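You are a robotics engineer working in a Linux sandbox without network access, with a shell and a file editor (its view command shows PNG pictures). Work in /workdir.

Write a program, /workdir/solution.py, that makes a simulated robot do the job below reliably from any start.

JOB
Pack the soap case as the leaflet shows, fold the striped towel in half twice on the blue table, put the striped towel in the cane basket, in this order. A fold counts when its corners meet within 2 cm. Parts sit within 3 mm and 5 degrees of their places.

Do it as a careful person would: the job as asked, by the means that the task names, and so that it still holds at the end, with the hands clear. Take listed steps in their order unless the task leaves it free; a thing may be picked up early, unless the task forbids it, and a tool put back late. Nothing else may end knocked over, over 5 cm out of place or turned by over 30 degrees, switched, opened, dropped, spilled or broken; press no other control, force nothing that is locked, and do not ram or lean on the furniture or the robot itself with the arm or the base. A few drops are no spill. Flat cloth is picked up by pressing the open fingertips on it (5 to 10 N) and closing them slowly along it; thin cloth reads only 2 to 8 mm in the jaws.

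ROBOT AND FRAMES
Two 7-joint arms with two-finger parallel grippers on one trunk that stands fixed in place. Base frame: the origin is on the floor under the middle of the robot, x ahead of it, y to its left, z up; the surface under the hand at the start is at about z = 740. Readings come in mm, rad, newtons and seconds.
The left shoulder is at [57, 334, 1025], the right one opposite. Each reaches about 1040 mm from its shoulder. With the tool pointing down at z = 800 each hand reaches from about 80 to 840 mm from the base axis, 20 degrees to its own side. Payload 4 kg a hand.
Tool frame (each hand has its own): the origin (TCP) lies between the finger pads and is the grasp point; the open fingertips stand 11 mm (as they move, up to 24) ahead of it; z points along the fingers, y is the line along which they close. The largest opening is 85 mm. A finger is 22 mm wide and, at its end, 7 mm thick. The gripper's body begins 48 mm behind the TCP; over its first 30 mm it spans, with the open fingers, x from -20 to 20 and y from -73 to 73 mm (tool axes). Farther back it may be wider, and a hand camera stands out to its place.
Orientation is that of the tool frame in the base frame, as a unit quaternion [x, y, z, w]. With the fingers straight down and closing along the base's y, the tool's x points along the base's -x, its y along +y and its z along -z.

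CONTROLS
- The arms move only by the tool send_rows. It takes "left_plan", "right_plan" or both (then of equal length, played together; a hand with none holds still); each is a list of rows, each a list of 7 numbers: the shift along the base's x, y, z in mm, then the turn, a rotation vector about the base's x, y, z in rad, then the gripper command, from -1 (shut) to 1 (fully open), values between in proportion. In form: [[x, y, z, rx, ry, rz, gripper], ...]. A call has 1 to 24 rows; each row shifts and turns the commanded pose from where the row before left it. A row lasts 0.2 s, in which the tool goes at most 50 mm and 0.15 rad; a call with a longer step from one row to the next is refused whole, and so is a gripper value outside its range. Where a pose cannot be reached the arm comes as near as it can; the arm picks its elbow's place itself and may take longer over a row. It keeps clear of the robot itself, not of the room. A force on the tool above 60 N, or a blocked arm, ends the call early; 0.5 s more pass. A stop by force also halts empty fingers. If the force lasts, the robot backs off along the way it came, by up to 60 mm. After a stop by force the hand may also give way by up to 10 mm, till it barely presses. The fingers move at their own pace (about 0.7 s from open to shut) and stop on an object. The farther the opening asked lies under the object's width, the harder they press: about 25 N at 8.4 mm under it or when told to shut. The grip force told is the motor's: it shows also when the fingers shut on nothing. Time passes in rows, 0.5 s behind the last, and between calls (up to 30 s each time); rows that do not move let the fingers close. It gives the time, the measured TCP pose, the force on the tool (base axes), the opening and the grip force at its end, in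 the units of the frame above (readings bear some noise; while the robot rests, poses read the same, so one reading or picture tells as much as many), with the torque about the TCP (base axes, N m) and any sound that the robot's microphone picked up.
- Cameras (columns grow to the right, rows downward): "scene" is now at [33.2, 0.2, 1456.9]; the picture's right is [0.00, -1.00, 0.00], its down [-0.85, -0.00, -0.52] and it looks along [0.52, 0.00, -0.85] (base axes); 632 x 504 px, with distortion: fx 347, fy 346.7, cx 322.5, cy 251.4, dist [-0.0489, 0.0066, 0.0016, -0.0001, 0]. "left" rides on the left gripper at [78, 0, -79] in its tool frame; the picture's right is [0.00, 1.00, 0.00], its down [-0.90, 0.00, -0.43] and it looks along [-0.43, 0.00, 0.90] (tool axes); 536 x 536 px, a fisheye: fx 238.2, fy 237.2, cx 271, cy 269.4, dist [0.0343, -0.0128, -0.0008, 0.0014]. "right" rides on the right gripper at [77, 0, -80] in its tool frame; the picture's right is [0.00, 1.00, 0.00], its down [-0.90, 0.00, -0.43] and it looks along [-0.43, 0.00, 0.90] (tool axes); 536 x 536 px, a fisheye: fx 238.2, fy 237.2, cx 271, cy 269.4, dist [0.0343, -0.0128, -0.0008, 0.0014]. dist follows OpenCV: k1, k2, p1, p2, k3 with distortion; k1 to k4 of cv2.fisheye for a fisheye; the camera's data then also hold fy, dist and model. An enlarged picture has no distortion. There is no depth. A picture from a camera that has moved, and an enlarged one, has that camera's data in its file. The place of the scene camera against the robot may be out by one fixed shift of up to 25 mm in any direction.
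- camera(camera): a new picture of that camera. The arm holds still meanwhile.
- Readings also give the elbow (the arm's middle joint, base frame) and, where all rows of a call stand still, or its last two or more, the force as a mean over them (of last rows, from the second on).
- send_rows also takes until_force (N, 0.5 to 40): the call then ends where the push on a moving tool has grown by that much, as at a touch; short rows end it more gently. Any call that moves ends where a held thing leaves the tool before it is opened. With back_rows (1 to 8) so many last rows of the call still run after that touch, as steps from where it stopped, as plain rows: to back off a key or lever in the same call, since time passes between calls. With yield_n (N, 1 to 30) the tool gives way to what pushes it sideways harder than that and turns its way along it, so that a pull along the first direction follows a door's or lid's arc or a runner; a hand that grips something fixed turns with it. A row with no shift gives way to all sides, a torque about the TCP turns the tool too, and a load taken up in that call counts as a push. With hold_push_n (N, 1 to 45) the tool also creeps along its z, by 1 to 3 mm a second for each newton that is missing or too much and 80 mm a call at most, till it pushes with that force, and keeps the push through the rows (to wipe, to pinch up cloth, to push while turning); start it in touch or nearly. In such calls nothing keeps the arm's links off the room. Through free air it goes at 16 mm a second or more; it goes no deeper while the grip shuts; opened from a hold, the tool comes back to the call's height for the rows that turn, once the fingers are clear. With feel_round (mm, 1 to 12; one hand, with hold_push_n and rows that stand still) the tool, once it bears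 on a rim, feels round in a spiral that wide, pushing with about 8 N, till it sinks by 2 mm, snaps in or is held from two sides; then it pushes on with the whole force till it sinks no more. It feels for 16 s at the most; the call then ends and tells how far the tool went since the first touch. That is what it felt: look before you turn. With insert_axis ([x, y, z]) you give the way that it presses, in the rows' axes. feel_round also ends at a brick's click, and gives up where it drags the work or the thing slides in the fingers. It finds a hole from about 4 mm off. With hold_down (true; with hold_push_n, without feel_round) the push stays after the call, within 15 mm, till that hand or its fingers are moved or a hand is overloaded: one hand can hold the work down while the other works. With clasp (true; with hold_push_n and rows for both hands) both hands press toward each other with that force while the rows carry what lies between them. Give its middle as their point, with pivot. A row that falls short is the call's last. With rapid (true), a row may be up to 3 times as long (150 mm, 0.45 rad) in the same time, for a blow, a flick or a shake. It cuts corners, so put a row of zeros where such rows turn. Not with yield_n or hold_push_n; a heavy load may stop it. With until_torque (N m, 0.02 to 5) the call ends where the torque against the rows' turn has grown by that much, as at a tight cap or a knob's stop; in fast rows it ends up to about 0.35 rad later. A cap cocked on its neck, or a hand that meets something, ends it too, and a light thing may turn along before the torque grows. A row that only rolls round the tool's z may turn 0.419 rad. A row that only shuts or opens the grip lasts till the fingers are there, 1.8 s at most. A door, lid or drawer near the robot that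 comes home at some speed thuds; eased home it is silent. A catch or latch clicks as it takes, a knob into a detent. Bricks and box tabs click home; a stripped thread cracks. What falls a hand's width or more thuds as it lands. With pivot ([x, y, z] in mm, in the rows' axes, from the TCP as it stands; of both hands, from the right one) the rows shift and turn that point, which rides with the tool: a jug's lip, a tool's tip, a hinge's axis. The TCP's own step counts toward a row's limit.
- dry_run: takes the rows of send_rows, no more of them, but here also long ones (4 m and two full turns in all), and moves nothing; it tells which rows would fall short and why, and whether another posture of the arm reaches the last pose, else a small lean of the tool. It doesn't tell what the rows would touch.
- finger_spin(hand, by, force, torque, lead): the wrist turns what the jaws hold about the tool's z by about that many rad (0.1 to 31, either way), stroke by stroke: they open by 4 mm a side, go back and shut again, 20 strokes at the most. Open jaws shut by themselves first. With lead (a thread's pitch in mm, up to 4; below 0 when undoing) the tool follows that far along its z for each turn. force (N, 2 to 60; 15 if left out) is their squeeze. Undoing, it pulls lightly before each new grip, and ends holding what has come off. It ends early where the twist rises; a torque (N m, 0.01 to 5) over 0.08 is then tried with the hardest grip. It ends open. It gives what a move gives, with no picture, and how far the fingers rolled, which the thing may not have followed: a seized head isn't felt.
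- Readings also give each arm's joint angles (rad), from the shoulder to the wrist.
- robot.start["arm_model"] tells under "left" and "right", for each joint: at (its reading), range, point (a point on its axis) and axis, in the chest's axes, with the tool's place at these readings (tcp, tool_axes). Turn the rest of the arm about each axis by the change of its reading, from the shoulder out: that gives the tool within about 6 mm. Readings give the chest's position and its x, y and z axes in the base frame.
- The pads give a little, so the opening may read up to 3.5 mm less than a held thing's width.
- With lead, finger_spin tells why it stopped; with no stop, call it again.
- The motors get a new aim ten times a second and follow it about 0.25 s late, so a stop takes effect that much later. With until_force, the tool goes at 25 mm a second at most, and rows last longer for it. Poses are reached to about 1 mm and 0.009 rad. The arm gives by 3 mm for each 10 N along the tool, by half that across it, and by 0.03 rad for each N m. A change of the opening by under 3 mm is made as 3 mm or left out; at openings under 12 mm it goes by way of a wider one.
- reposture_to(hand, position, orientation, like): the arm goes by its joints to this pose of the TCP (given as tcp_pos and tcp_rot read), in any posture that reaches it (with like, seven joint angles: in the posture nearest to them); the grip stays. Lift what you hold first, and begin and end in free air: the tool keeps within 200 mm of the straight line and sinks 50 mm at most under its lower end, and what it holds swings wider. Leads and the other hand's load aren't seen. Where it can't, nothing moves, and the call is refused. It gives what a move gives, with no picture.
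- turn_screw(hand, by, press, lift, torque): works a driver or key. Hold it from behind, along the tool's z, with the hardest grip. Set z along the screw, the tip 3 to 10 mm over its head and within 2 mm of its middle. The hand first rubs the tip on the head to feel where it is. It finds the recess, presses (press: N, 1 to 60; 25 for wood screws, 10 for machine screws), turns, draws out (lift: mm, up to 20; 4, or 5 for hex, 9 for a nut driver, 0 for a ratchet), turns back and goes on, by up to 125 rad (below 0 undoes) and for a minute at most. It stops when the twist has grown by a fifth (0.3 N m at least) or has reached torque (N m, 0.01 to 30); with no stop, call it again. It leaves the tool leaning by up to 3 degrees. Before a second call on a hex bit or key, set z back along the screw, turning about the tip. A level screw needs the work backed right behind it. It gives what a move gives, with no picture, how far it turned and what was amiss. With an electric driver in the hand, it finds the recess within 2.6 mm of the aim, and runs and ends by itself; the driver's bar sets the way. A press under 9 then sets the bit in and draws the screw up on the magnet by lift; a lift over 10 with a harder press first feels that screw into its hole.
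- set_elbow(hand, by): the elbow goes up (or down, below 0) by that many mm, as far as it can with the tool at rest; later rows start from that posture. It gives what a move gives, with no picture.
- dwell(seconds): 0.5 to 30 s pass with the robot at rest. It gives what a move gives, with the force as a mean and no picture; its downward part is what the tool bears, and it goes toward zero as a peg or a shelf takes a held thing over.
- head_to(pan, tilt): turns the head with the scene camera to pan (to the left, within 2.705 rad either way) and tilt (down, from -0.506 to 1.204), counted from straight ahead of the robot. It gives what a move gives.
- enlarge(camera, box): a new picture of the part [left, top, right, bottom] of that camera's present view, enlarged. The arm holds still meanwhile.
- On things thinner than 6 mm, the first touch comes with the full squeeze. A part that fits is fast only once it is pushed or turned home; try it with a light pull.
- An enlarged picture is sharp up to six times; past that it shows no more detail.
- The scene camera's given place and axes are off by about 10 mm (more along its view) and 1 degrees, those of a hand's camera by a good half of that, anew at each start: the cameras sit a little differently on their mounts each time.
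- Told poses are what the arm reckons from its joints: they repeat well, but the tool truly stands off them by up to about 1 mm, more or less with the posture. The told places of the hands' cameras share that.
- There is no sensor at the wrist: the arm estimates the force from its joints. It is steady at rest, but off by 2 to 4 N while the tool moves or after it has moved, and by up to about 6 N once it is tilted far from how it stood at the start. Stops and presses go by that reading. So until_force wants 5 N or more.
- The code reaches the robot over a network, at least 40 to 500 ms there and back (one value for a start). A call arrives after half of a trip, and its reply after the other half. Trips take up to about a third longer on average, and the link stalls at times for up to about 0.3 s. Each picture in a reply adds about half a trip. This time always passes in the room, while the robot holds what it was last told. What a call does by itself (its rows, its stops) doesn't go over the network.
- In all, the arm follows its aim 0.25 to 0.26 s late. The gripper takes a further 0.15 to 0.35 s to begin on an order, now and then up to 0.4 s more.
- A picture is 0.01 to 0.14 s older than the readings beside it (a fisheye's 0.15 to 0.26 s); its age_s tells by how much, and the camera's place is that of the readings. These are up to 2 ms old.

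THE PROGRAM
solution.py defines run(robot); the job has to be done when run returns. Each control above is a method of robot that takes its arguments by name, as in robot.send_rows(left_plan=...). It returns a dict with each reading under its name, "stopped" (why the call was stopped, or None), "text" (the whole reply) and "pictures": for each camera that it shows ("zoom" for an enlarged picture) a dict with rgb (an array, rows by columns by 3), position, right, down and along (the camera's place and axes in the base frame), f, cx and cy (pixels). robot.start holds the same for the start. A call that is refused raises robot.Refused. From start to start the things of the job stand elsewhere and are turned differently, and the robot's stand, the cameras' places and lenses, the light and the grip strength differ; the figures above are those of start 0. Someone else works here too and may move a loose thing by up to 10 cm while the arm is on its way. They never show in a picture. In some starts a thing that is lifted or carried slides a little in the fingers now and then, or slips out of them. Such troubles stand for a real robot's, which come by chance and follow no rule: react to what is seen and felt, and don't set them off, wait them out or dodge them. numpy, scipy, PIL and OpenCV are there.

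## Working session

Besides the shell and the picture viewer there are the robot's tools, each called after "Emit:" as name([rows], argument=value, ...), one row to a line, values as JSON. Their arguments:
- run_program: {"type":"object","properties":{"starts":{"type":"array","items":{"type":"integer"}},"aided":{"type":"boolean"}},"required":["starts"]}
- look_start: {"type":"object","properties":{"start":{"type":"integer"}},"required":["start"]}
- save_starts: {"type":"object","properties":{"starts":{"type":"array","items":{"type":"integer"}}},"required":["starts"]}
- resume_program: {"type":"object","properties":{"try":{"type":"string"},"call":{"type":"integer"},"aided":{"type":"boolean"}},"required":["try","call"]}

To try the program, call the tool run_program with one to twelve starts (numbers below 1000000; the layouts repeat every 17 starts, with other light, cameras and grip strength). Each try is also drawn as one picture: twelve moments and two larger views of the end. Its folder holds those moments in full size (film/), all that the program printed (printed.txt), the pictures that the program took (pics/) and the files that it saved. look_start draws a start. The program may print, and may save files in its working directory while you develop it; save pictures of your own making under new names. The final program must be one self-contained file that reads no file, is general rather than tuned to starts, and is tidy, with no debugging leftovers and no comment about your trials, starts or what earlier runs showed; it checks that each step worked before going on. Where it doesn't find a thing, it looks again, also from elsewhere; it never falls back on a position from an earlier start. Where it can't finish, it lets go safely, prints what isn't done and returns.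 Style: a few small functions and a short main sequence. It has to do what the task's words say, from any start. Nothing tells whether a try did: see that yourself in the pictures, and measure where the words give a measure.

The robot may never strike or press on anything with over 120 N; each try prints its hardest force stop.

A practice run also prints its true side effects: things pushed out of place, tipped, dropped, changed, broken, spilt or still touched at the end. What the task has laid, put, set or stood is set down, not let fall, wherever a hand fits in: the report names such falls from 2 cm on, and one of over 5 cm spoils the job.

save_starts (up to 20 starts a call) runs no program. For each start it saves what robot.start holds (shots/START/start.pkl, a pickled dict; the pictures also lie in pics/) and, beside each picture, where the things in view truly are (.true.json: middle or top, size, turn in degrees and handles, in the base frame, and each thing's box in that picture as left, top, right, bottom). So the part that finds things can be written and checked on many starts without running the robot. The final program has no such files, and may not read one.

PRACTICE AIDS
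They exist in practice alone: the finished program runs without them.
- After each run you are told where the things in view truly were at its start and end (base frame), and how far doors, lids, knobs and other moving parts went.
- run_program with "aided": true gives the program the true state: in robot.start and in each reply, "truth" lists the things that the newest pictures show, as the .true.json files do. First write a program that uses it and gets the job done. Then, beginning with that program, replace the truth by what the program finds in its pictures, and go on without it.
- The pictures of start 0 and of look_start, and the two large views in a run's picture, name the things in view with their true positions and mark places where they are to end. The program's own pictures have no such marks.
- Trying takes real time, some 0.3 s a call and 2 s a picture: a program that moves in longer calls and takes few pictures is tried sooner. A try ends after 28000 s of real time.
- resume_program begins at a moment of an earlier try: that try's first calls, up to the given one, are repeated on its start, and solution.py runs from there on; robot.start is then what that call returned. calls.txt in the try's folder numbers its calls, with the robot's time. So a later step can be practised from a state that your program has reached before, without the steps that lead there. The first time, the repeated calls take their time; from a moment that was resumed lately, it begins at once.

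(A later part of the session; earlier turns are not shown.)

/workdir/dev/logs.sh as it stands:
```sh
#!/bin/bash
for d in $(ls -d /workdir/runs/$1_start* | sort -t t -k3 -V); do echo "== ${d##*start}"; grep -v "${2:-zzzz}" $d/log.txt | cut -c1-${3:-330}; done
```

Emit:
run_program(starts=[1428,1452,1473,1480,1499,1513,1535,1555,1570,1592,1599,1625], aided=true)

```text
start 1428: the program ran to its end; ended at 138 s after 63 calls; force stops 0; side effects: none; picture: runs/041_start1428/film.png
truly, at the start (base frame, mm): copper soap case middle [551.0, 253.0, 756.0], turned -86.0 degrees; soap strainer middle [434.0, 226.0, 761.0], turned -87.0 degrees; laurel soap middle [609.0, 496.0, 757.0], turned 88.0 degrees; rose soap middle [688.0, 474.0, 757.0], turned 161.0 degrees; pumice stone middle [716.0, 380.0, 757.0], turned -65.0 degrees; henna pot middle [366.0, 207.0, 757.0], turned 81.0 degrees; copper case lid middle [733.0, 247.0, 769.0], turned -90.0 degrees; striped towel middle [547.0, -65.0, 741.0], its own corners [[410.0, 145.0, 748.0], [401.0, -255.0, 741.0], [678.0, -270.0, 741.0], [686.0, 131.0, 741.0]], 100% lying open; blue table top [700.0, -20.0, 740.0], turned -90.0 degrees; hamam basket top [604.0, -418.0, 745.0], turned -89.0 degrees
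truly, at the end (base frame, mm): copper soap case middle [617.0, 291.0, 756.0], turned -89.0 degrees; soap strainer middle [434.0, 226.0, 761.0], turned -87.0 degrees; laurel soap middle [609.0, 496.0, 757.0], turned 88.0 degrees; rose soap middle [688.0, 474.0, 757.0], turned 161.0 degrees; henna pot middle [366.0, 207.0, 757.0], turned 81.0 degrees; copper case lid middle [733.0, 247.0, 769.0], turned -90.0 degrees; striped towel middle [606.0, -406.0, 752.0], its own corners [[703.0, -338.0, 746.0], [668.0, -359.0, 746.0], [680.0, -356.0, 746.0], [679.0, -352.0, 747.0]], 25% lying open; blue table top [700.0, -20.0, 740.0], turned -90.0 degrees; hamam basket top [604.0, -418.0, 745.0], turned -89.0 degrees; cane basket middle [604.0, -418.0, 760.0], turned -89.0 degrees; leaflet middle [904.0, 198.0, 873.0], turned -87.0 degrees

start 1452: the program ran to its end; ended at 113 s after 51 calls; force stops 0; side effects: hamam towel is still touched; picture: runs/041_start1452/film.png
truly, at the start (base frame, mm): copper soap case middle [597.0, 359.0, 756.0], turned -86.0 degrees; soap strainer middle [480.0, 360.0, 761.0], turned -109.0 degrees; laurel soap middle [562.0, 544.0, 757.0], turned 179.0 degrees; rose soap middle [734.0, 557.0, 757.0], turned 60.0 degrees; pumice stone middle [446.0, 528.0, 757.0], turned 8.0 degrees; henna pot middle [625.0, 553.0, 757.0], turned -151.0 degrees; copper case lid middle [732.0, 356.0, 769.0], turned -109.0 degrees; striped towel middle [600.0, 1.0, 741.0], its own corners [[441.0, 198.0, 741.0], [473.0, -202.0, 741.0], [750.0, -191.0, 741.0], [718.0, 209.0, 741.0]], 100% lying open; blue table top [750.0, 30.0, 740.0], turned -90.0 degrees; hamam basket top [680.0, -337.0, 745.0], turned -94.0 degrees
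truly, at the end (base frame, mm): copper soap case middle [597.0, 359.0, 756.0], turned -86.0 degrees; soap strainer middle [480.0, 360.0, 761.0], turned -109.0 degrees; laurel soap middle [562.0, 544.0, 757.0], turned 179.0 degrees; pumice stone middle [446.0, 528.0, 757.0], turned 8.0 degrees; henna pot middle [625.0, 553.0, 757.0], turned -151.0 degrees; copper case lid middle [732.0, 356.0, 769.0], turned -109.0 degrees; striped towel middle [536.0, 6.0, 809.0], its own corners [[509.0, 62.0, 955.0], [624.0, 58.0, 741.0], [636.0, 57.0, 741.0], [555.0, 52.0, 776.0]], 19% lying open; blue table top [750.0, 30.0, 740.0], turned -90.0 degrees

start 1473: the program ran to its end; ended at 154 s after 68 calls; force stops 0; side effects: none; picture: runs/041_start1473/film.png
truly, at the start (base frame, mm): copper soap case middle [589.0, 248.0, 756.0], turned -75.0 degrees; soap strainer middle [430.0, 254.0, 761.0], turned -122.0 degrees; laurel soap middle [397.0, 443.0, 757.0], turned -2.0 degrees; rose soap middle [580.0, 443.0, 757.0], turned -36.0 degrees; pumice stone middle [677.0, 500.0, 757.0], turned -173.0 degrees; henna pot middle [515.0, 385.0, 757.0], turned -86.0 degrees; copper case lid middle [729.0, 296.0, 769.0], turned 95.0 degrees; striped towel middle [579.0, -69.0, 741.0], its own corners [[418.0, 126.0, 741.0], [455.0, -274.0, 741.0], [731.0, -258.0, 741.0], [693.0, 140.0, 741.0]], 100% lying open; blue table top [700.0, -20.0, 740.0], turned -90.0 degrees; hamam basket top [615.0, -440.0, 745.0], turned -117.0 degrees; cane basket middle [615.0, -440.0, 760.0], turned -117.0 degrees
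truly, at the end (base frame, mm): copper soap case middle [589.0, 248.0, 756.0], turned -75.0 degrees; soap strainer middle [430.0, 254.0, 761.0], turned -122.0 degrees; rose soap middle [580.0, 443.0, 757.0], turned -36.0 degrees; henna pot middle [515.0, 385.0, 757.0], turned -86.0 degrees; copper case lid middle [729.0, 296.0, 769.0], turned 95.0 degrees; striped towel middle [637.0, -430.0, 752.0], its own corners [[756.0, -426.0, 746.0], [719.0, -438.0, 746.0], [730.0, -451.0, 746.0], [740.0, -442.0, 746.0]], 26% lying open; blue table top [700.0, -20.0, 740.0], turned -90.0 degrees; hamam basket top [623.0, -444.0, 745.0], turned -119.0 degrees; cane basket middle [623.0, -444.0, 760.0], turned -119.0 degrees

start 1480: the program ran to its end; ended at 126 s after 58 calls; force stops 0; side effects: hamam towel is still touched; picture: runs/041_start1480/film.png
truly, at the start (base frame, mm): copper soap case middle [564.0, 273.0, 756.0], turned -94.0 degrees; soap strainer middle [435.0, 306.0, 761.0], turned -103.0 degrees; laurel soap middle [773.0, 286.0, 757.0], turned 14.0 degrees; rose soap middle [566.0, 430.0, 757.0], turned -101.0 degrees; pumice stone middle [734.0, 440.0, 757.0], turned 49.0 degrees; henna pot middle [675.0, 502.0, 757.0], turned -1.0 degrees; copper case lid middle [678.0, 273.0, 769.0], turned -85.0 degrees; striped towel middle [596.0, -67.0, 741.0], its own corners [[427.0, 121.0, 741.0], [480.0, -276.0, 741.0], [756.0, -250.0, 741.0], [703.0, 147.0, 741.0]], 100% lying open; blue table top [700.0, -20.0, 740.0], turned -90.0 degrees; hamam basket top [542.0, -417.0, 745.0], turned -85.0 degrees; cane basket middle [542.0, -417.0, 760.0], turned -85.0 degrees
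truly, at the end (base frame, mm): copper soap case middle [564.0, 273.0, 756.0], turned -94.0 degrees; soap strainer middle [435.0, 306.0, 761.0], turned -103.0 degrees; laurel soap middle [773.0, 286.0, 757.0], turned 14.0 degrees; rose soap middle [566.0, 430.0, 757.0], turned -101.0 degrees; henna pot middle [675.0, 502.0, 757.0], turned -1.0 degrees; copper case lid middle [678.0, 273.0, 769.0], turned -85.0 degrees; striped towel middle [523.0, -75.0, 841.0], its own corners [[542.0, -41.0, 954.0], [608.0, -24.0, 742.0], [625.0, -24.0, 741.0], [530.0, -41.0, 935.0]], 18% lying open; blue table top [700.0, -20.0, 740.0], turned -90.0 degrees; cane basket middle [542.0, -417.0, 760.0], turned -85.0 degrees; leaflet middle [914.0, 295.0, 873.0], turned -92.0 degrees

start 1499: the program ran to its end; ended at 153 s after 63 calls; force stops 0; side effects: none; picture: runs/041_start1499/film.png
truly, at the start (base frame, mm): copper soap case middle [598.0, 331.0, 756.0], turned -93.0 degrees; soap strainer middle [463.0, 303.0, 761.0], turned 115.0 degrees; laurel soap middle [531.0, 466.0, 757.0], turned -72.0 degrees; rose soap middle [513.0, 555.0, 757.0], turned -40.0 degrees; pumice stone middle [610.0, 552.0, 757.0], turned 90.0 degrees; henna pot middle [443.0, 484.0, 757.0], turned 111.0 degrees; copper case lid middle [746.0, 337.0, 769.0], turned -100.0 degrees; striped towel middle [653.0, -6.0, 741.0], its own corners [[502.0, 197.0, 741.0], [518.0, -204.0, 741.0], [796.0, -203.0, 741.0], [779.0, 198.0, 741.0]], 100% lying open; blue table top [750.0, 30.0, 740.0], turned -90.0 degrees; hamam basket top [573.0, -345.0, 745.0], turned -84.0 degrees; leaflet middle [922.0, 396.0, 873.0], turned -91.0 degrees
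truly, at the end (base frame, mm): copper soap case middle [598.0, 331.0, 756.0], turned -93.0 degrees; soap strainer middle [463.0, 303.0, 761.0], turned 115.0 degrees; laurel soap middle [531.0, 466.0, 757.0], turned -72.0 degrees; rose soap middle [513.0, 555.0, 757.0], turned -40.0 degrees; pumice stone middle [610.0, 552.0, 757.0], turned 90.0 degrees; henna pot middle [443.0, 484.0, 757.0], turned 111.0 degrees; copper case lid middle [746.0, 337.0, 769.0], turned -100.0 degrees; striped towel middle [570.0, -330.0, 753.0], its own corners [[651.0, -261.0, 746.0], [602.0, -277.0, 747.0], [605.0, -279.0, 746.0], [644.0, -274.0, 746.0]], 24% lying open; blue table top [750.0, 30.0, 740.0], turned -90.0 degrees; hamam basket top [573.0, -345.0, 745.0], turned -84.0 degrees; cane basket middle [573.0, -345.0, 760.0], turned -84.0 degrees

start 1513: the program ran to its end; ended at 150 s after 68 calls; force stops 0; side effects: none; picture: runs/041_start1513/film.png
truly, at the start (base frame, mm): copper soap case middle [551.0, 253.0, 756.0], turned -86.0 degrees; soap strainer middle [434.0, 226.0, 761.0], turned -87.0 degrees; laurel soap middle [609.0, 496.0, 757.0], turned 88.0 degrees; rose soap middle [688.0, 474.0, 757.0], turned 161.0 degrees; pumice stone middle [716.0, 380.0, 757.0], turned -65.0 degrees; henna pot middle [366.0, 207.0, 757.0], turned 81.0 degrees; copper case lid middle [733.0, 247.0, 769.0], turned -90.0 degrees; striped towel middle [547.0, -65.0, 741.0], its own corners [[410.0, 145.0, 748.0], [401.0, -255.0, 741.0], [678.0, -270.0, 741.0], [686.0, 131.0, 741.0]], 100% lying open; blue table top [700.0, -20.0, 740.0], turned -90.0 degrees; hamam basket top [604.0, -418.0, 745.0], turned -89.0 degrees
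truly, at the end (base frame, mm): copper soap case middle [551.0, 253.0, 756.0], turned -86.0 degrees; soap strainer middle [434.0, 226.0, 761.0], turned -87.0 degrees; rose soap middle [688.0, 474.0, 757.0], turned 161.0 degrees; henna pot middle [366.0, 207.0, 757.0], turned 81.0 degrees; copper case lid middle [733.0, 247.0, 769.0], turned -90.0 degrees; striped towel middle [595.0, -419.0, 755.0], its own corners [[708.0, -344.0, 746.0], [552.0, -480.0, 746.0], [686.0, -351.0, 746.0], [691.0, -346.0, 748.0]], 27% lying open; blue table top [700.0, -20.0, 740.0], turned -90.0 degrees; hamam basket top [604.0, -418.0, 745.0], turned -89.0 degrees; cane basket middle [604.0, -418.0, 760.0], turned -89.0 degrees; leaflet middle [904.0, 198.0, 873.0], turned -87.0 degrees

start 1535: the program ran to its end; ended at 143 s after 58 calls; force stops 0; side effects: hamam towel is still touched; picture: runs/041_start1535/film.png
truly, at the start (base frame, mm): copper soap case middle [550.0, 194.0, 756.0], turned 87.0 degrees; soap strainer middle [416.0, 240.0, 761.0], turned -97.0 degrees; laurel soap middle [443.0, 425.0, 757.0], turned -107.0 degrees; rose soap middle [628.0, 339.0, 757.0], turned -164.0 degrees; pumice stone middle [716.0, 350.0, 757.0], turned -43.0 degrees; henna pot middle [512.0, 373.0, 757.0], turned 172.0 degrees; copper case lid middle [685.0, 169.0, 769.0], turned -70.0 degrees; striped towel middle [536.0, -146.0, 741.0], its own corners [[374.0, 48.0, 741.0], [412.0, -351.0, 741.0], [689.0, -335.0, 741.0], [650.0, 63.0, 741.0]], 100% lying open; blue table top [700.0, -120.0, 740.0], turned -90.0 degrees; hamam basket top [624.0, -521.0, 745.0], turned -67.0 degrees
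truly, at the end (base frame, mm): copper soap case middle [550.0, 194.0, 756.0], turned 87.0 degrees; soap strainer middle [416.0, 240.0, 761.0], turned -97.0 degrees; rose soap middle [628.0, 339.0, 757.0], turned -164.0 degrees; henna pot middle [512.0, 373.0, 757.0], turned 172.0 degrees; copper case lid middle [685.0, 169.0, 769.0], turned -70.0 degrees; striped towel middle [489.0, -149.0, 885.0], its own corners [[530.0, -109.0, 938.0], [533.0, -230.0, 784.0], [507.0, -95.0, 931.0], [514.0, -105.0, 946.0]], 10% lying open; blue table top [700.0, -120.0, 740.0], turned -90.0 degrees

start 1555: the program ran to its end; ended at 138 s after 53 calls; force stops 0; side effects: hamam towel is still touched; picture: runs/041_start1555/film.png
truly, at the start (base frame, mm): copper soap case middle [539.0, 154.0, 756.0], turned -87.0 degrees; soap strainer middle [435.0, 165.0, 761.0], turned -97.0 degrees; laurel soap middle [749.0, 412.0, 757.0], turned -21.0 degrees; rose soap middle [604.0, 386.0, 757.0], turned 101.0 degrees; pumice stone middle [540.0, 321.0, 757.0], turned -22.0 degrees; henna pot middle [666.0, 335.0, 757.0], turned 7.0 degrees; copper case lid middle [674.0, 178.0, 769.0], turned -83.0 degrees; striped towel middle [560.0, -150.0, 741.0], its own corners [[393.0, 40.0, 741.0], [441.0, -358.0, 741.0], [718.0, -335.0, 741.0], [669.0, 63.0, 741.0]], 100% lying open; blue table top [700.0, -120.0, 740.0], turned -90.0 degrees; hamam basket top [581.0, -533.0, 745.0], turned -73.0 degrees
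truly, at the end (base frame, mm): copper soap case middle [539.0, 154.0, 756.0], turned -87.0 degrees; soap strainer middle [435.0, 165.0, 761.0], turned -97.0 degrees; rose soap middle [604.0, 386.0, 757.0], turned 101.0 degrees; pumice stone middle [540.0, 321.0, 757.0], turned -22.0 degrees; henna pot middle [666.0, 335.0, 757.0], turned 7.0 degrees; copper case lid middle [674.0, 178.0, 769.0], turned -83.0 degrees; striped towel middle [517.0, -153.0, 855.0], its own corners [[510.0, -125.0, 951.0], [587.0, -94.0, 741.0], [595.0, -84.0, 746.0], [515.0, -103.0, 934.0]], 18% lying open; blue table top [700.0, -120.0, 740.0], turned -90.0 degrees

start 1570: the program ran to its end; ended at 147 s after 64 calls; force stops 0; side effects: none; picture: runs/041_start1570/film.png
truly, at the start (base frame, mm): copper soap case middle [564.0, 241.0, 756.0], turned -85.0 degrees; soap strainer middle [410.0, 264.0, 761.0], turned -81.0 degrees; laurel soap middle [719.0, 509.0, 757.0], turned 87.0 degrees; rose soap middle [678.0, 423.0, 757.0], turned 146.0 degrees; pumice stone middle [522.0, 395.0, 757.0], turned 14.0 degrees; henna pot middle [439.0, 457.0, 757.0], turned 161.0 degrees; copper case lid middle [727.0, 264.0, 769.0], turned -77.0 degrees; striped towel middle [563.0, -69.0, 741.0], its own corners [[407.0, 130.0, 741.0], [433.0, -270.0, 741.0], [710.0, -263.0, 741.0], [685.0, 137.0, 741.0]], 100% lying open; blue table top [700.0, -20.0, 740.0], turned -90.0 degrees; hamam basket top [618.0, -430.0, 745.0], turned -64.0 degrees
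truly, at the end (base frame, mm): copper soap case middle [564.0, 241.0, 756.0], turned -85.0 degrees; soap strainer middle [410.0, 264.0, 761.0], turned -81.0 degrees; laurel soap middle [719.0, 509.0, 757.0], turned 87.0 degrees; pumice stone middle [522.0, 395.0, 757.0], turned 14.0 degrees; copper case lid middle [727.0, 264.0, 769.0], turned -77.0 degrees; striped towel middle [604.0, -427.0, 752.0], its own corners [[674.0, -322.0, 746.0], [642.0, -349.0, 746.0], [664.0, -360.0, 746.0], [665.0, -339.0, 746.0]], 25% lying open; blue table top [700.0, -20.0, 740.0], turned -90.0 degrees; hamam basket top [618.0, -430.0, 745.0], turned -64.0 degrees; cane basket middle [618.0, -430.0, 760.0], turned -64.0 degrees; leaflet middle [920.0, 291.0, 873.0], turned -87.0 degrees

start 1592: the program ran to its end; ended at 112 s after 59 calls; force stops 0; side effects: none; picture: runs/041_start1592/film.png
truly, at the start (base frame, mm): copper soap case middle [589.0, 248.0, 756.0], turned -75.0 degrees; soap strainer middle [430.0, 254.0, 761.0], turned -122.0 degrees; laurel soap middle [397.0, 443.0, 757.0], turned -2.0 degrees; rose soap middle [580.0, 443.0, 757.0], turned -36.0 degrees; pumice stone middle [678.0, 500.0, 757.0], turned -173.0 degrees; henna pot middle [515.0, 385.0, 757.0], turned -86.0 degrees; copper case lid middle [729.0, 295.0, 769.0], turned 95.0 degrees; striped towel middle [579.0, -69.0, 741.0], its own corners [[418.0, 126.0, 741.0], [455.0, -274.0, 741.0], [731.0, -259.0, 741.0], [693.0, 139.0, 741.0]], 100% lying open; blue table top [700.0, -20.0, 740.0], turned -90.0 degrees; hamam basket top [614.0, -440.0, 745.0], turned -117.0 degrees
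truly, at the end (base frame, mm): copper soap case middle [589.0, 248.0, 756.0], turned -75.0 degrees; soap strainer middle [430.0, 254.0, 761.0], turned -122.0 degrees; laurel soap middle [397.0, 443.0, 757.0], turned -2.0 degrees; copper case lid middle [729.0, 295.0, 769.0], turned 95.0 degrees; striped towel middle [586.0, -401.0, 762.0], its own corners [[752.0, -434.0, 746.0], [464.0, -365.0, 760.0], [644.0, -379.0, 746.0], [739.0, -429.0, 746.0]], 35% lying open; blue table top [700.0, -20.0, 740.0], turned -90.0 degrees; hamam basket top [623.0, -445.0, 745.0], turned -120.0 degrees; cane basket middle [623.0, -445.0, 760.0], turned -120.0 degrees

start 1599: the program ran to its end; ended at 137 s after 58 calls; force stops 0; side effects: none; picture: runs/041_start1599/film.png
truly, at the start (base frame, mm): copper soap case middle [564.0, 273.0, 756.0], turned -94.0 degrees; soap strainer middle [435.0, 306.0, 761.0], turned -103.0 degrees; laurel soap middle [773.0, 286.0, 757.0], turned 14.0 degrees; rose soap middle [566.0, 430.0, 757.0], turned -101.0 degrees; pumice stone middle [734.0, 440.0, 757.0], turned 49.0 degrees; henna pot middle [675.0, 502.0, 757.0], turned -1.0 degrees; copper case lid middle [678.0, 273.0, 769.0], turned -85.0 degrees; striped towel middle [596.0, -67.0, 741.0], its own corners [[427.0, 121.0, 741.0], [480.0, -276.0, 741.0], [756.0, -250.0, 741.0], [703.0, 147.0, 741.0]], 100% lying open; blue table top [700.0, -20.0, 740.0], turned -90.0 degrees; hamam basket top [542.0, -417.0, 745.0], turned -85.0 degrees; cane basket middle [542.0, -417.0, 760.0], turned -85.0 degrees; leaflet middle [914.0, 295.0, 873.0], turned -92.0 degrees
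truly, at the end (base frame, mm): copper soap case middle [564.0, 273.0, 756.0], turned -94.0 degrees; soap strainer middle [435.0, 306.0, 761.0], turned -103.0 degrees; laurel soap middle [773.0, 286.0, 757.0], turned 14.0 degrees; rose soap middle [566.0, 430.0, 757.0], turned -101.0 degrees; pumice stone middle [734.0, 440.0, 757.0], turned 49.0 degrees; copper case lid middle [678.0, 273.0, 769.0], turned -85.0 degrees; striped towel middle [532.0, -400.0, 751.0], its own corners [[633.0, -332.0, 746.0], [588.0, -352.0, 746.0], [596.0, -347.0, 746.0], [622.0, -345.0, 746.0]], 26% lying open; blue table top [700.0, -20.0, 740.0], turned -90.0 degrees; hamam basket top [542.0, -417.0, 745.0], turned -85.0 degrees; cane basket middle [542.0, -417.0, 760.0], turned -85.0 degrees; leaflet middle [914.0, 295.0, 873.0], turned -92.0 degrees

start 1625: the program ran to its end; ended at 126 s after 53 calls; force stops 0; side effects: hamam towel is still touched; picture: runs/041_start1625/film.png
truly, at the start (base frame, mm): copper soap case middle [564.0, 225.0, 756.0], turned -99.0 degrees; soap strainer middle [462.0, 183.0, 761.0], turned -91.0 degrees; laurel soap middle [552.0, 416.0, 757.0], turned 91.0 degrees; rose soap middle [751.0, 453.0, 757.0], turned -118.0 degrees; pumice stone middle [632.0, 416.0, 757.0], turned -154.0 degrees; henna pot middle [432.0, 358.0, 757.0], turned 63.0 degrees; copper case lid middle [709.0, 248.0, 769.0], turned -86.0 degrees; striped towel middle [600.0, -112.0, 741.0], its own corners [[462.0, 100.0, 741.0], [453.0, -301.0, 741.0], [730.0, -318.0, 741.0], [739.0, 83.0, 741.0]], 100% lying open; blue table top [700.0, -70.0, 740.0], turned -90.0 degrees; hamam basket top [562.0, -476.0, 745.0], turned -104.0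 degrees; cane basket middle [562.0, -476.0, 760.0], turned -104.0 degrees
truly, at the end (base frame, mm): copper soap case middle [564.0, 225.0, 756.0], turned -99.0 degrees; soap strainer middle [462.0, 183.0, 761.0], turned -91.0 degrees; rose soap middle [751.0, 453.0, 757.0], turned -118.0 degrees; copper case lid middle [709.0, 248.0, 769.0], turned -86.0 degrees; striped towel middle [522.0, -114.0, 816.0], its own corners [[518.0, -55.0, 930.0], [602.0, -49.0, 742.0], [619.0, -51.0, 741.0], [539.0, -174.0, 802.0]], 19% lying open; blue table top [700.0, -70.0, 740.0], turned -90.0 degrees; cane basket middle [562.0, -476.0, 760.0], turned -104.0 degrees; leaflet middle [913.0, 255.0, 873.0], turned -95.0 degrees
```

```bash
cd /workdir && dev/logs.sh 041 "hang2"
```

```text
== 1428
V 0
   pinch (2.4, 25.9) (2.4, 25.8)
   fold1 NL(-1,207,1) NR(-5,-194,1) FR(3,-205,0) FL(3,192,0) at 435,-44 top 17 S 413
   pinch (2.4, 25.9) (4.8, 3.0)
   fold2 NL(10,10,2) NR(-17,-2,0) FR(1,-4,0) FL(6,-2,1) at 643,0 top 21 S 30
   pinch (2.0, 25.7)
   took NL(-15,13,-1) NR(-7,-4,0) FR(10,-5,0) FL(11,-3,2) at 637,0 top 24 S 31
   shifted NL(-18,6,0) NR(-7,-2,0) FR(10,-4,0) FL(15,0,2) at 640,-3 top 25 S 34
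   free NL(5,14,0) NR(-15,-4,0) FR(2,-6,0) FL(8,-4,1) at 648,-1 top 21 S 27
   pinch (5.2, 15.3)
   grasp NL(10,12,13) NR(-6,-7,0) FR(0,-4,0) FL(-2,-1,6) at 598,-4 top 39 S 28
   hang3 NL(7,16,214) NR(-4,-12,196) FR(-2,-4,198) FL(-1,0,208) at 508,-4 top 246 S 35
   laid NL(8,15,24) NR(-3,-11,6) FR(-2,-3,8) FL(-2,0,17) at 659,-351 top 54 S 34
   END NL(21,13,5) NR(-15,-7,5) FR(-3,-5,5) FL(-4,-1,6) at 682,-351 top 42 S 41
== 1452
V 1
   pinch (2.4, 23.7) (2.4, 22.6)
   fold1 NL(-2,208,1) NR(-5,-194,1) FR(3,-206,0) FL(4,193,0) at 485,20 top 17 S 414
   pinch (2.4, 23.8) (3.6, 24.1)
   fold2 NL(15,5,2) NR(-20,2,0) FR(0,-3,0) FL(5,-4,1) at 645,66 top 22 S 35
   pinch (2.4, 21.5)
   took NL(-9,8,0) NR(-10,2,-1) FR(6,-4,0) FL(13,-5,1) at 649,63 top 22 S 26
   shifted NL(-14,1,3) NR(-9,5,0) FR(8,-1,0) FL(15,-5,0) at 652,59 top 23 S 30
   free NL(-5,3,3) NR(-12,4,0) FR(5,-2,0) FL(13,-6,1) at 655,59 top 23 S 27
   pinch (12.4, 22.2)
   grasp NL(-9,4,5) NR(-7,-2,1) FR(2,2,0) FL(15,-2,1) at 608,59 top 32 S 25
   hang3 NL(-73,4,214) NR(42,0,0) FR(54,-1,0) FL(-22,-4,37) at 582,57 top 243 S 249
== 1473
V 2
   pinch (2.4, 38.6) (2.4, 38.2)
   fold1 NL(-2,208,1) NR(-7,-194,1) FR(3,-206,0) FL(6,193,0) at 435,-49 top 17 S 414
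   pinch (2.1, 37.6) (3.9, 7.5)
   fold2 NL(7,15,0) NR(-14,-5,0) FR(4,-9,0) FL(2,0,0) at 647,-6 top 21 S 29
   pinch (4.8, 4.6)
   took NL(-8,20,0) NR(-8,-10,0) FR(11,-10,0) FL(4,0,0) at 634,-7 top 24 S 36
   shifted NL(4,16,4) NR(-10,-10,1) FR(6,-8,0) FL(0,2,0) at 632,-18 top 30 S 29
   free NL(2,19,0) NR(-12,-6,0) FR(4,-13,0) FL(4,0,0) at 658,-19 top 19 S 32
   pinch (7.5, 31.5)
   grasp NL(3,24,13) NR(-8,-15,10) FR(1,-10,4) FL(4,0,10) at 601,-26 top 40 S 41
   hang3 NL(7,23,219) NR(-7,-15,210) FR(-2,-10,201) FL(2,1,205) at 512,-26 top 247 S 41
   laid NL(6,23,31) NR(-5,-14,20) FR(-1,-10,12) FL(1,1,15) at 692,-412 top 64 S 40
   END NL(11,21,5) NR(-16,-7,5) FR(0,-13,5) FL(5,-1,5) at 736,-439 top 38 S 39
== 1480
V 3
   pinch (2.9, 3.8) (2.9, 4.2)
   fold1 NL(0,207,1) NR(-5,-194,1) FR(2,-207,0) FL(3,194,0) at 433,-47 top 16 S 415
   pinch (2.1, 38.8) (4.0, 5.7)
   fold2 NL(11,12,0) NR(-16,-3,0) FR(3,-6,0) FL(2,-2,1) at 647,-2 top 20 S 31
   pinch (2.1, 39.7)
   took NL(-9,18,0) NR(-3,-9,0) FR(16,-10,0) FL(-5,2,0) at 641,-4 top 25 S 38
   shifted NL(-6,11,9) NR(-2,-3,0) FR(16,-8,0) FL(-8,1,0) at 645,-19 top 28 S 30
   free NL(6,15,1) NR(-8,-6,0) FR(10,-10,0) FL(-8,0,2) at 652,-15 top 20 S 25
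   pinch (5.5, 4.3)
   grasp NL(16,-12,24) NR(-14,4,0) FR(1,1,9) FL(-3,6,16) at 625,-33 top 40 S 42
   hang3 NL(-34,-8,213) NR(32,8,1) FR(49,8,0) FL(-46,-8,194) at 576,-32 top 251 S 229
== 1499
V 4
   pinch (3.3, 4.1) (2.3, 37.7)
   fold1 NL(-2,208,1) NR(-4,-194,1) FR(5,-207,0) FL(1,193,0) at 484,13 top 17 S 415
   pinch (2.0, 37.9) (2.6, 37.6)
   fold2 NL(12,10,2) NR(-16,-2,0) FR(2,-6,0) FL(2,-2,2) at 646,55 top 21 S 31
   pinch (2.3, 37.6)
   took NL(-4,11,2) NR(-10,-3,-1) FR(6,-5,0) FL(8,-2,1) at 642,54 top 26 S 20
   shifted NL(-8,5,3) NR(-10,0,0) FR(8,-4,0) FL(10,-1,2) at 647,51 top 24 S 19
   free NL(2,7,2) NR(-13,-1,0) FR(5,-5,0) FL(6,-2,2) at 651,51 top 22 S 19
   pinch (10.6, 35.3)
   grasp NL(17,-7,2) NR(-18,10,1) FR(-2,-2,0) FL(4,-1,1) at 608,42 top 43 S 39
   hang3 NL(16,3,192) NR(-11,2,200) FR(-4,-4,187) FL(0,-2,184) at 512,46 top 241 S 28
   laid NL(16,7,6) NR(-14,2,10) FR(-10,-8,5) FL(8,-1,5) at 622,-276 top 52 S 31
   END NL(27,9,5) NR(-24,-2,6) FR(-21,-4,5) FL(18,-3,5) at 625,-272 top 41 S 52
== 1513
V 5
   pinch (2.4, 25.0) (2.4, 25.1)
   fold1 NL(-2,207,1) NR(-5,-194,1) FR(4,-207,0) FL(3,195,0) at 435,-45 top 16 S 413
   pinch (2.4, 24.7) (4.8, 3.1)
   fold2 NL(12,10,3) NR(-18,-2,0) FR(2,-5,0) FL(4,-2,1) at 646,-1 top 21 S 32
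   pinch (2.4, 24.9)
   took NL(-5,10,2) NR(-11,-2,-1) FR(7,-5,0) FL(10,-2,2) at 644,-1 top 25 S 21
   shifted NL(-8,0,4) NR(-11,1,0) FR(7,-2,0) FL(11,0,1) at 646,-6 top 25 S 22
   free NL(6,2,3) NR(-15,1,0) FR(3,-2,0) FL(7,0,1) at 651,-5 top 24 S 22
   pinch (6.8, 10.3)
   grasp NL(2,6,3) NR(-8,-6,0) FR(2,-2,0) FL(5,2,0) at 615,-11 top 38 S 16
   hang3 NL(-13,38,225) NR(36,-90,79) FR(-16,23,194) FL(-6,29,207) at 534,-42 top 252 S 200
   laid NL(25,37,19) NR(-85,-97,5) FR(28,29,5) FL(33,31,5) at 633,-382 top 54 S 174
   END NL(49,35,5) NR(-109,-98,5) FR(27,29,5) FL(32,34,7) at 659,-380 top 38 S 207
== 1535
V 6
   pinch (2.4, 20.9) (2.4, 21.1)
   fold1 NL(-2,208,1) NR(-5,-194,1) FR(3,-207,0) FL(4,193,0) at 435,-126 top 17 S 415
   pinch (4.1, 2.3) (5.2, 2.6)
   fold2 NL(12,8,2) NR(-17,-1,0) FR(1,-3,0) FL(5,-3,1) at 643,-81 top 21 S 30
   pinch (6.9, 5.7)
   took NL(16,-7,20) NR(-6,5,0) FR(-4,1,13) FL(-6,0,18) at 637,-93 top 25 S 32
   shifted NL(14,-8,9) NR(-6,10,1) FR(-3,2,14) FL(-5,-4,16) at 636,-97 top 30 S 29
   free NL(23,-1,7) NR(-15,6,0) FR(-5,-1,9) FL(-2,-4,6) at 646,-91 top 24 S 39
   pinch (14.0, 16.7)
   grasp NL(17,-4,11) NR(2,2,3) FR(-10,2,16) FL(-8,0,22) at 606,-97 top 37 S 28
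   hang3 NL(11,26,197) NR(5,-96,42) FR(-12,40,190) FL(-5,30,205) at 518,-135 top 237 S 206
== 1555
V 7
   pinch (2.3, 29.1) (2.3, 28.7)
   fold1 NL(-3,208,1) NR(-5,-195,1) FR(3,-206,0) FL(5,193,0) at 435,-131 top 17 S 414
   pinch (2.0, 29.1) (4.3, 4.0)
   fold2 NL(11,8,2) NR(-15,-2,0) FR(0,-4,0) FL(5,-4,1) at 643,-88 top 21 S 28
   pinch (2.3, 29.3)
   took NL(18,-4,0) NR(-9,6,0) FR(-6,0,10) FL(-3,0,13) at 637,-100 top 27 S 29
   shifted NL(6,-14,1) NR(-10,6,0) FR(-2,4,5) FL(6,4,7) at 640,-97 top 30 S 26
   free NL(13,-18,6) NR(-12,8,0) FR(-5,6,5) FL(3,6,6) at 642,-98 top 31 S 37
   pinch (9.2, 28.4)
   grasp NL(0,-16,1) NR(-2,6,0) FR(-2,6,13) FL(5,6,16) at 609,-105 top 42 S 27
   hang3 NL(-42,-24,210) NR(35,8,0) FR(43,18,5) FL(-37,-2,193) at 551,-101 top 254 S 226
== 1570
V 8
   pinch (3.1, 3.0) (2.5, 20.8)
   fold1 NL(-1,207,1) NR(-5,-194,1) FR(4,-207,0) FL(2,194,0) at 433,-48 top 16 S 415
   pinch (2.5, 20.6) (4.7, 3.5)
   fold2 NL(9,12,2) NR(-16,-4,0) FR(3,-6,0) FL(4,-2,2) at 648,-1 top 22 S 30
   brush z 5.5 0.7999999999999545 0.5
   brushed NL(10,12,2) NR(-16,-2,0) FR(2,-6,0) FL(4,-2,2) at 650,-15 top 22 S 30
   pinch (12.4, 18.6)
   grasp NL(14,5,0) NR(-10,6,0) FR(-4,-12,0) FL(0,1,1) at 628,-41 top 45 S 24
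   hang3 NL(6,8,183) NR(-4,0,186) FR(-4,-8,179) FL(2,1,185) at 524,-24 top 235 S 19
   laid NL(11,6,7) NR(-15,7,5) FR(-1,-9,5) FL(5,-3,6) at 654,-344 top 43 S 26
   END NL(20,13,5) NR(-20,3,5) FR(-5,-17,5) FL(5,2,5) at 661,-342 top 42 S 42
== 1592
V 9
   pinch (2.3, 34.1) (2.3, 33.6)
   fold1 NL(0,207,1) NR(-6,-193,1) FR(2,-207,0) FL(4,193,0) at 434,-49 top 16 S 414
   pinch (2.1, 34.0) (2.8, 34.1)
   fold2 NL(19,0,1) NR(-23,7,1) FR(1,-4,0) FL(4,-3,1) at 647,-8 top 27 S 43
   brush z 3.7999999999999545 1.2000000000000455 1.3000000000000682
   brushed NL(18,-2,1) NR(-23,9,1) FR(0,-3,0) FL(4,-3,1) at 650,-22 top 26 S 42
   pinch (10.3, 32.0)
   grasp NL(8,-5,2) NR(-8,14,1) FR(-1,-6,0) FL(0,-2,4) at 622,-33 top 35 S 25
   hang3 NL(-12,43,237) NR(12,-85,60) FR(12,-2,179) FL(-12,45,216) at 534,-68 top 252 S 220
   laid NL(76,20,35) NR(-161,-58,16) FR(2,20,5) FL(84,18,13) at 631,-395 top 68 S 256
    stop stopped in row 3 (right hand): the held thing left the tool; the comma
   END NL(105,23,5) NR(-179,-61,19) FR(-16,17,5) FL(91,21,5) at 649,-401 top 67 S 296
== 1599
V 10
   pinch (2.4, 35.2) (2.4, 33.2)
   fold1 NL(-1,208,1) NR(-6,-194,1) FR(2,-206,0) FL(5,192,0) at 434,-47 top 16 S 414
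   pinch (1.9, 34.3) (3.1, 35.0)
   fold2 NL(11,11,1) NR(-17,-2,0) FR(1,-6,0) FL(6,-3,1) at 646,-8 top 21 S 31
   brush z 5.0 1.0 1.1000000000000227
   brushed NL(12,10,2) NR(-17,0,0) FR(0,-6,0) FL(6,-4,1) at 648,-19 top 21 S 31
   pinch (12.0, 34.8)
   grasp NL(6,11,0) NR(-9,-6,0) FR(-1,-5,0) FL(3,-1,1) at 596,-20 top 31 S 23
   hang3 NL(0,16,201) NR(-1,-12,188) FR(0,-6,192) FL(2,2,200) at 505,-23 top 229 S 31
   laid NL(0,13,13) NR(-3,-10,5) FR(1,-5,5) FL(2,1,11) at 587,-345 top 41 S 24
   END NL(24,10,5) NR(-22,-6,5) FR(-14,-2,5) FL(12,-2,5) at 609,-344 top 33 S 49
== 1625
V 11
   pinch (2.4, 20.7) (2.4, 20.3)
   fold1 NL(-1,207,8) NR(-6,-194,1) FR(2,-205,0) FL(4,192,0) at 434,-92 top 17 S 412
   pinch (3.6, 2.4) (4.4, 5.0)
   fold2 NL(12,8,2) NR(-18,-2,0) FR(-1,-4,0) FL(6,-2,1) at 647,-45 top 22 S 32
   brush z 4.2000000000000455 2.3999999999999773 2.699999999999932
   brushed NL(12,7,2) NR(-18,-3,0) FR(-1,-3,0) FL(6,-2,1) at 647,-46 top 22 S 32
   pinch (12.0, 19.5)
   grasp NL(15,4,13) NR(-12,2,1) FR(-9,0,0) FL(6,-6,10) at 616,-53 top 37 S 30
   hang3 NL(-51,26,188) NR(33,34,1) FR(50,32,0) FL(-31,-92,61) at 569,-82 top 235 S 213
```

```bash
cd /workdir && ls . src dev | head -100
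```

```text
.:
dev
my
pics
runs
shots
solution.py
src
start0

dev:
base.py
build.sh
crop.py
d1.py
dat.py
devtools.py
e1.py
e2.py
e3.py
e4.py
fitleaf.py
kin.py
leaf.py
logs.sh
m1.py
m2.py
mont.py
rect.py
t1.py
t10.py
t11.py
t12.py
t13.py
t14.py
t15.py
t16.py
t17.py
t2.py
t3.py
t4.py
t5.py
t6.py
t7.py
t8.py
t9.py
tw.py
util.py

src:
a_head.py
b_vision.py
c_motion.py
d_case.py
e_cloth.py
```

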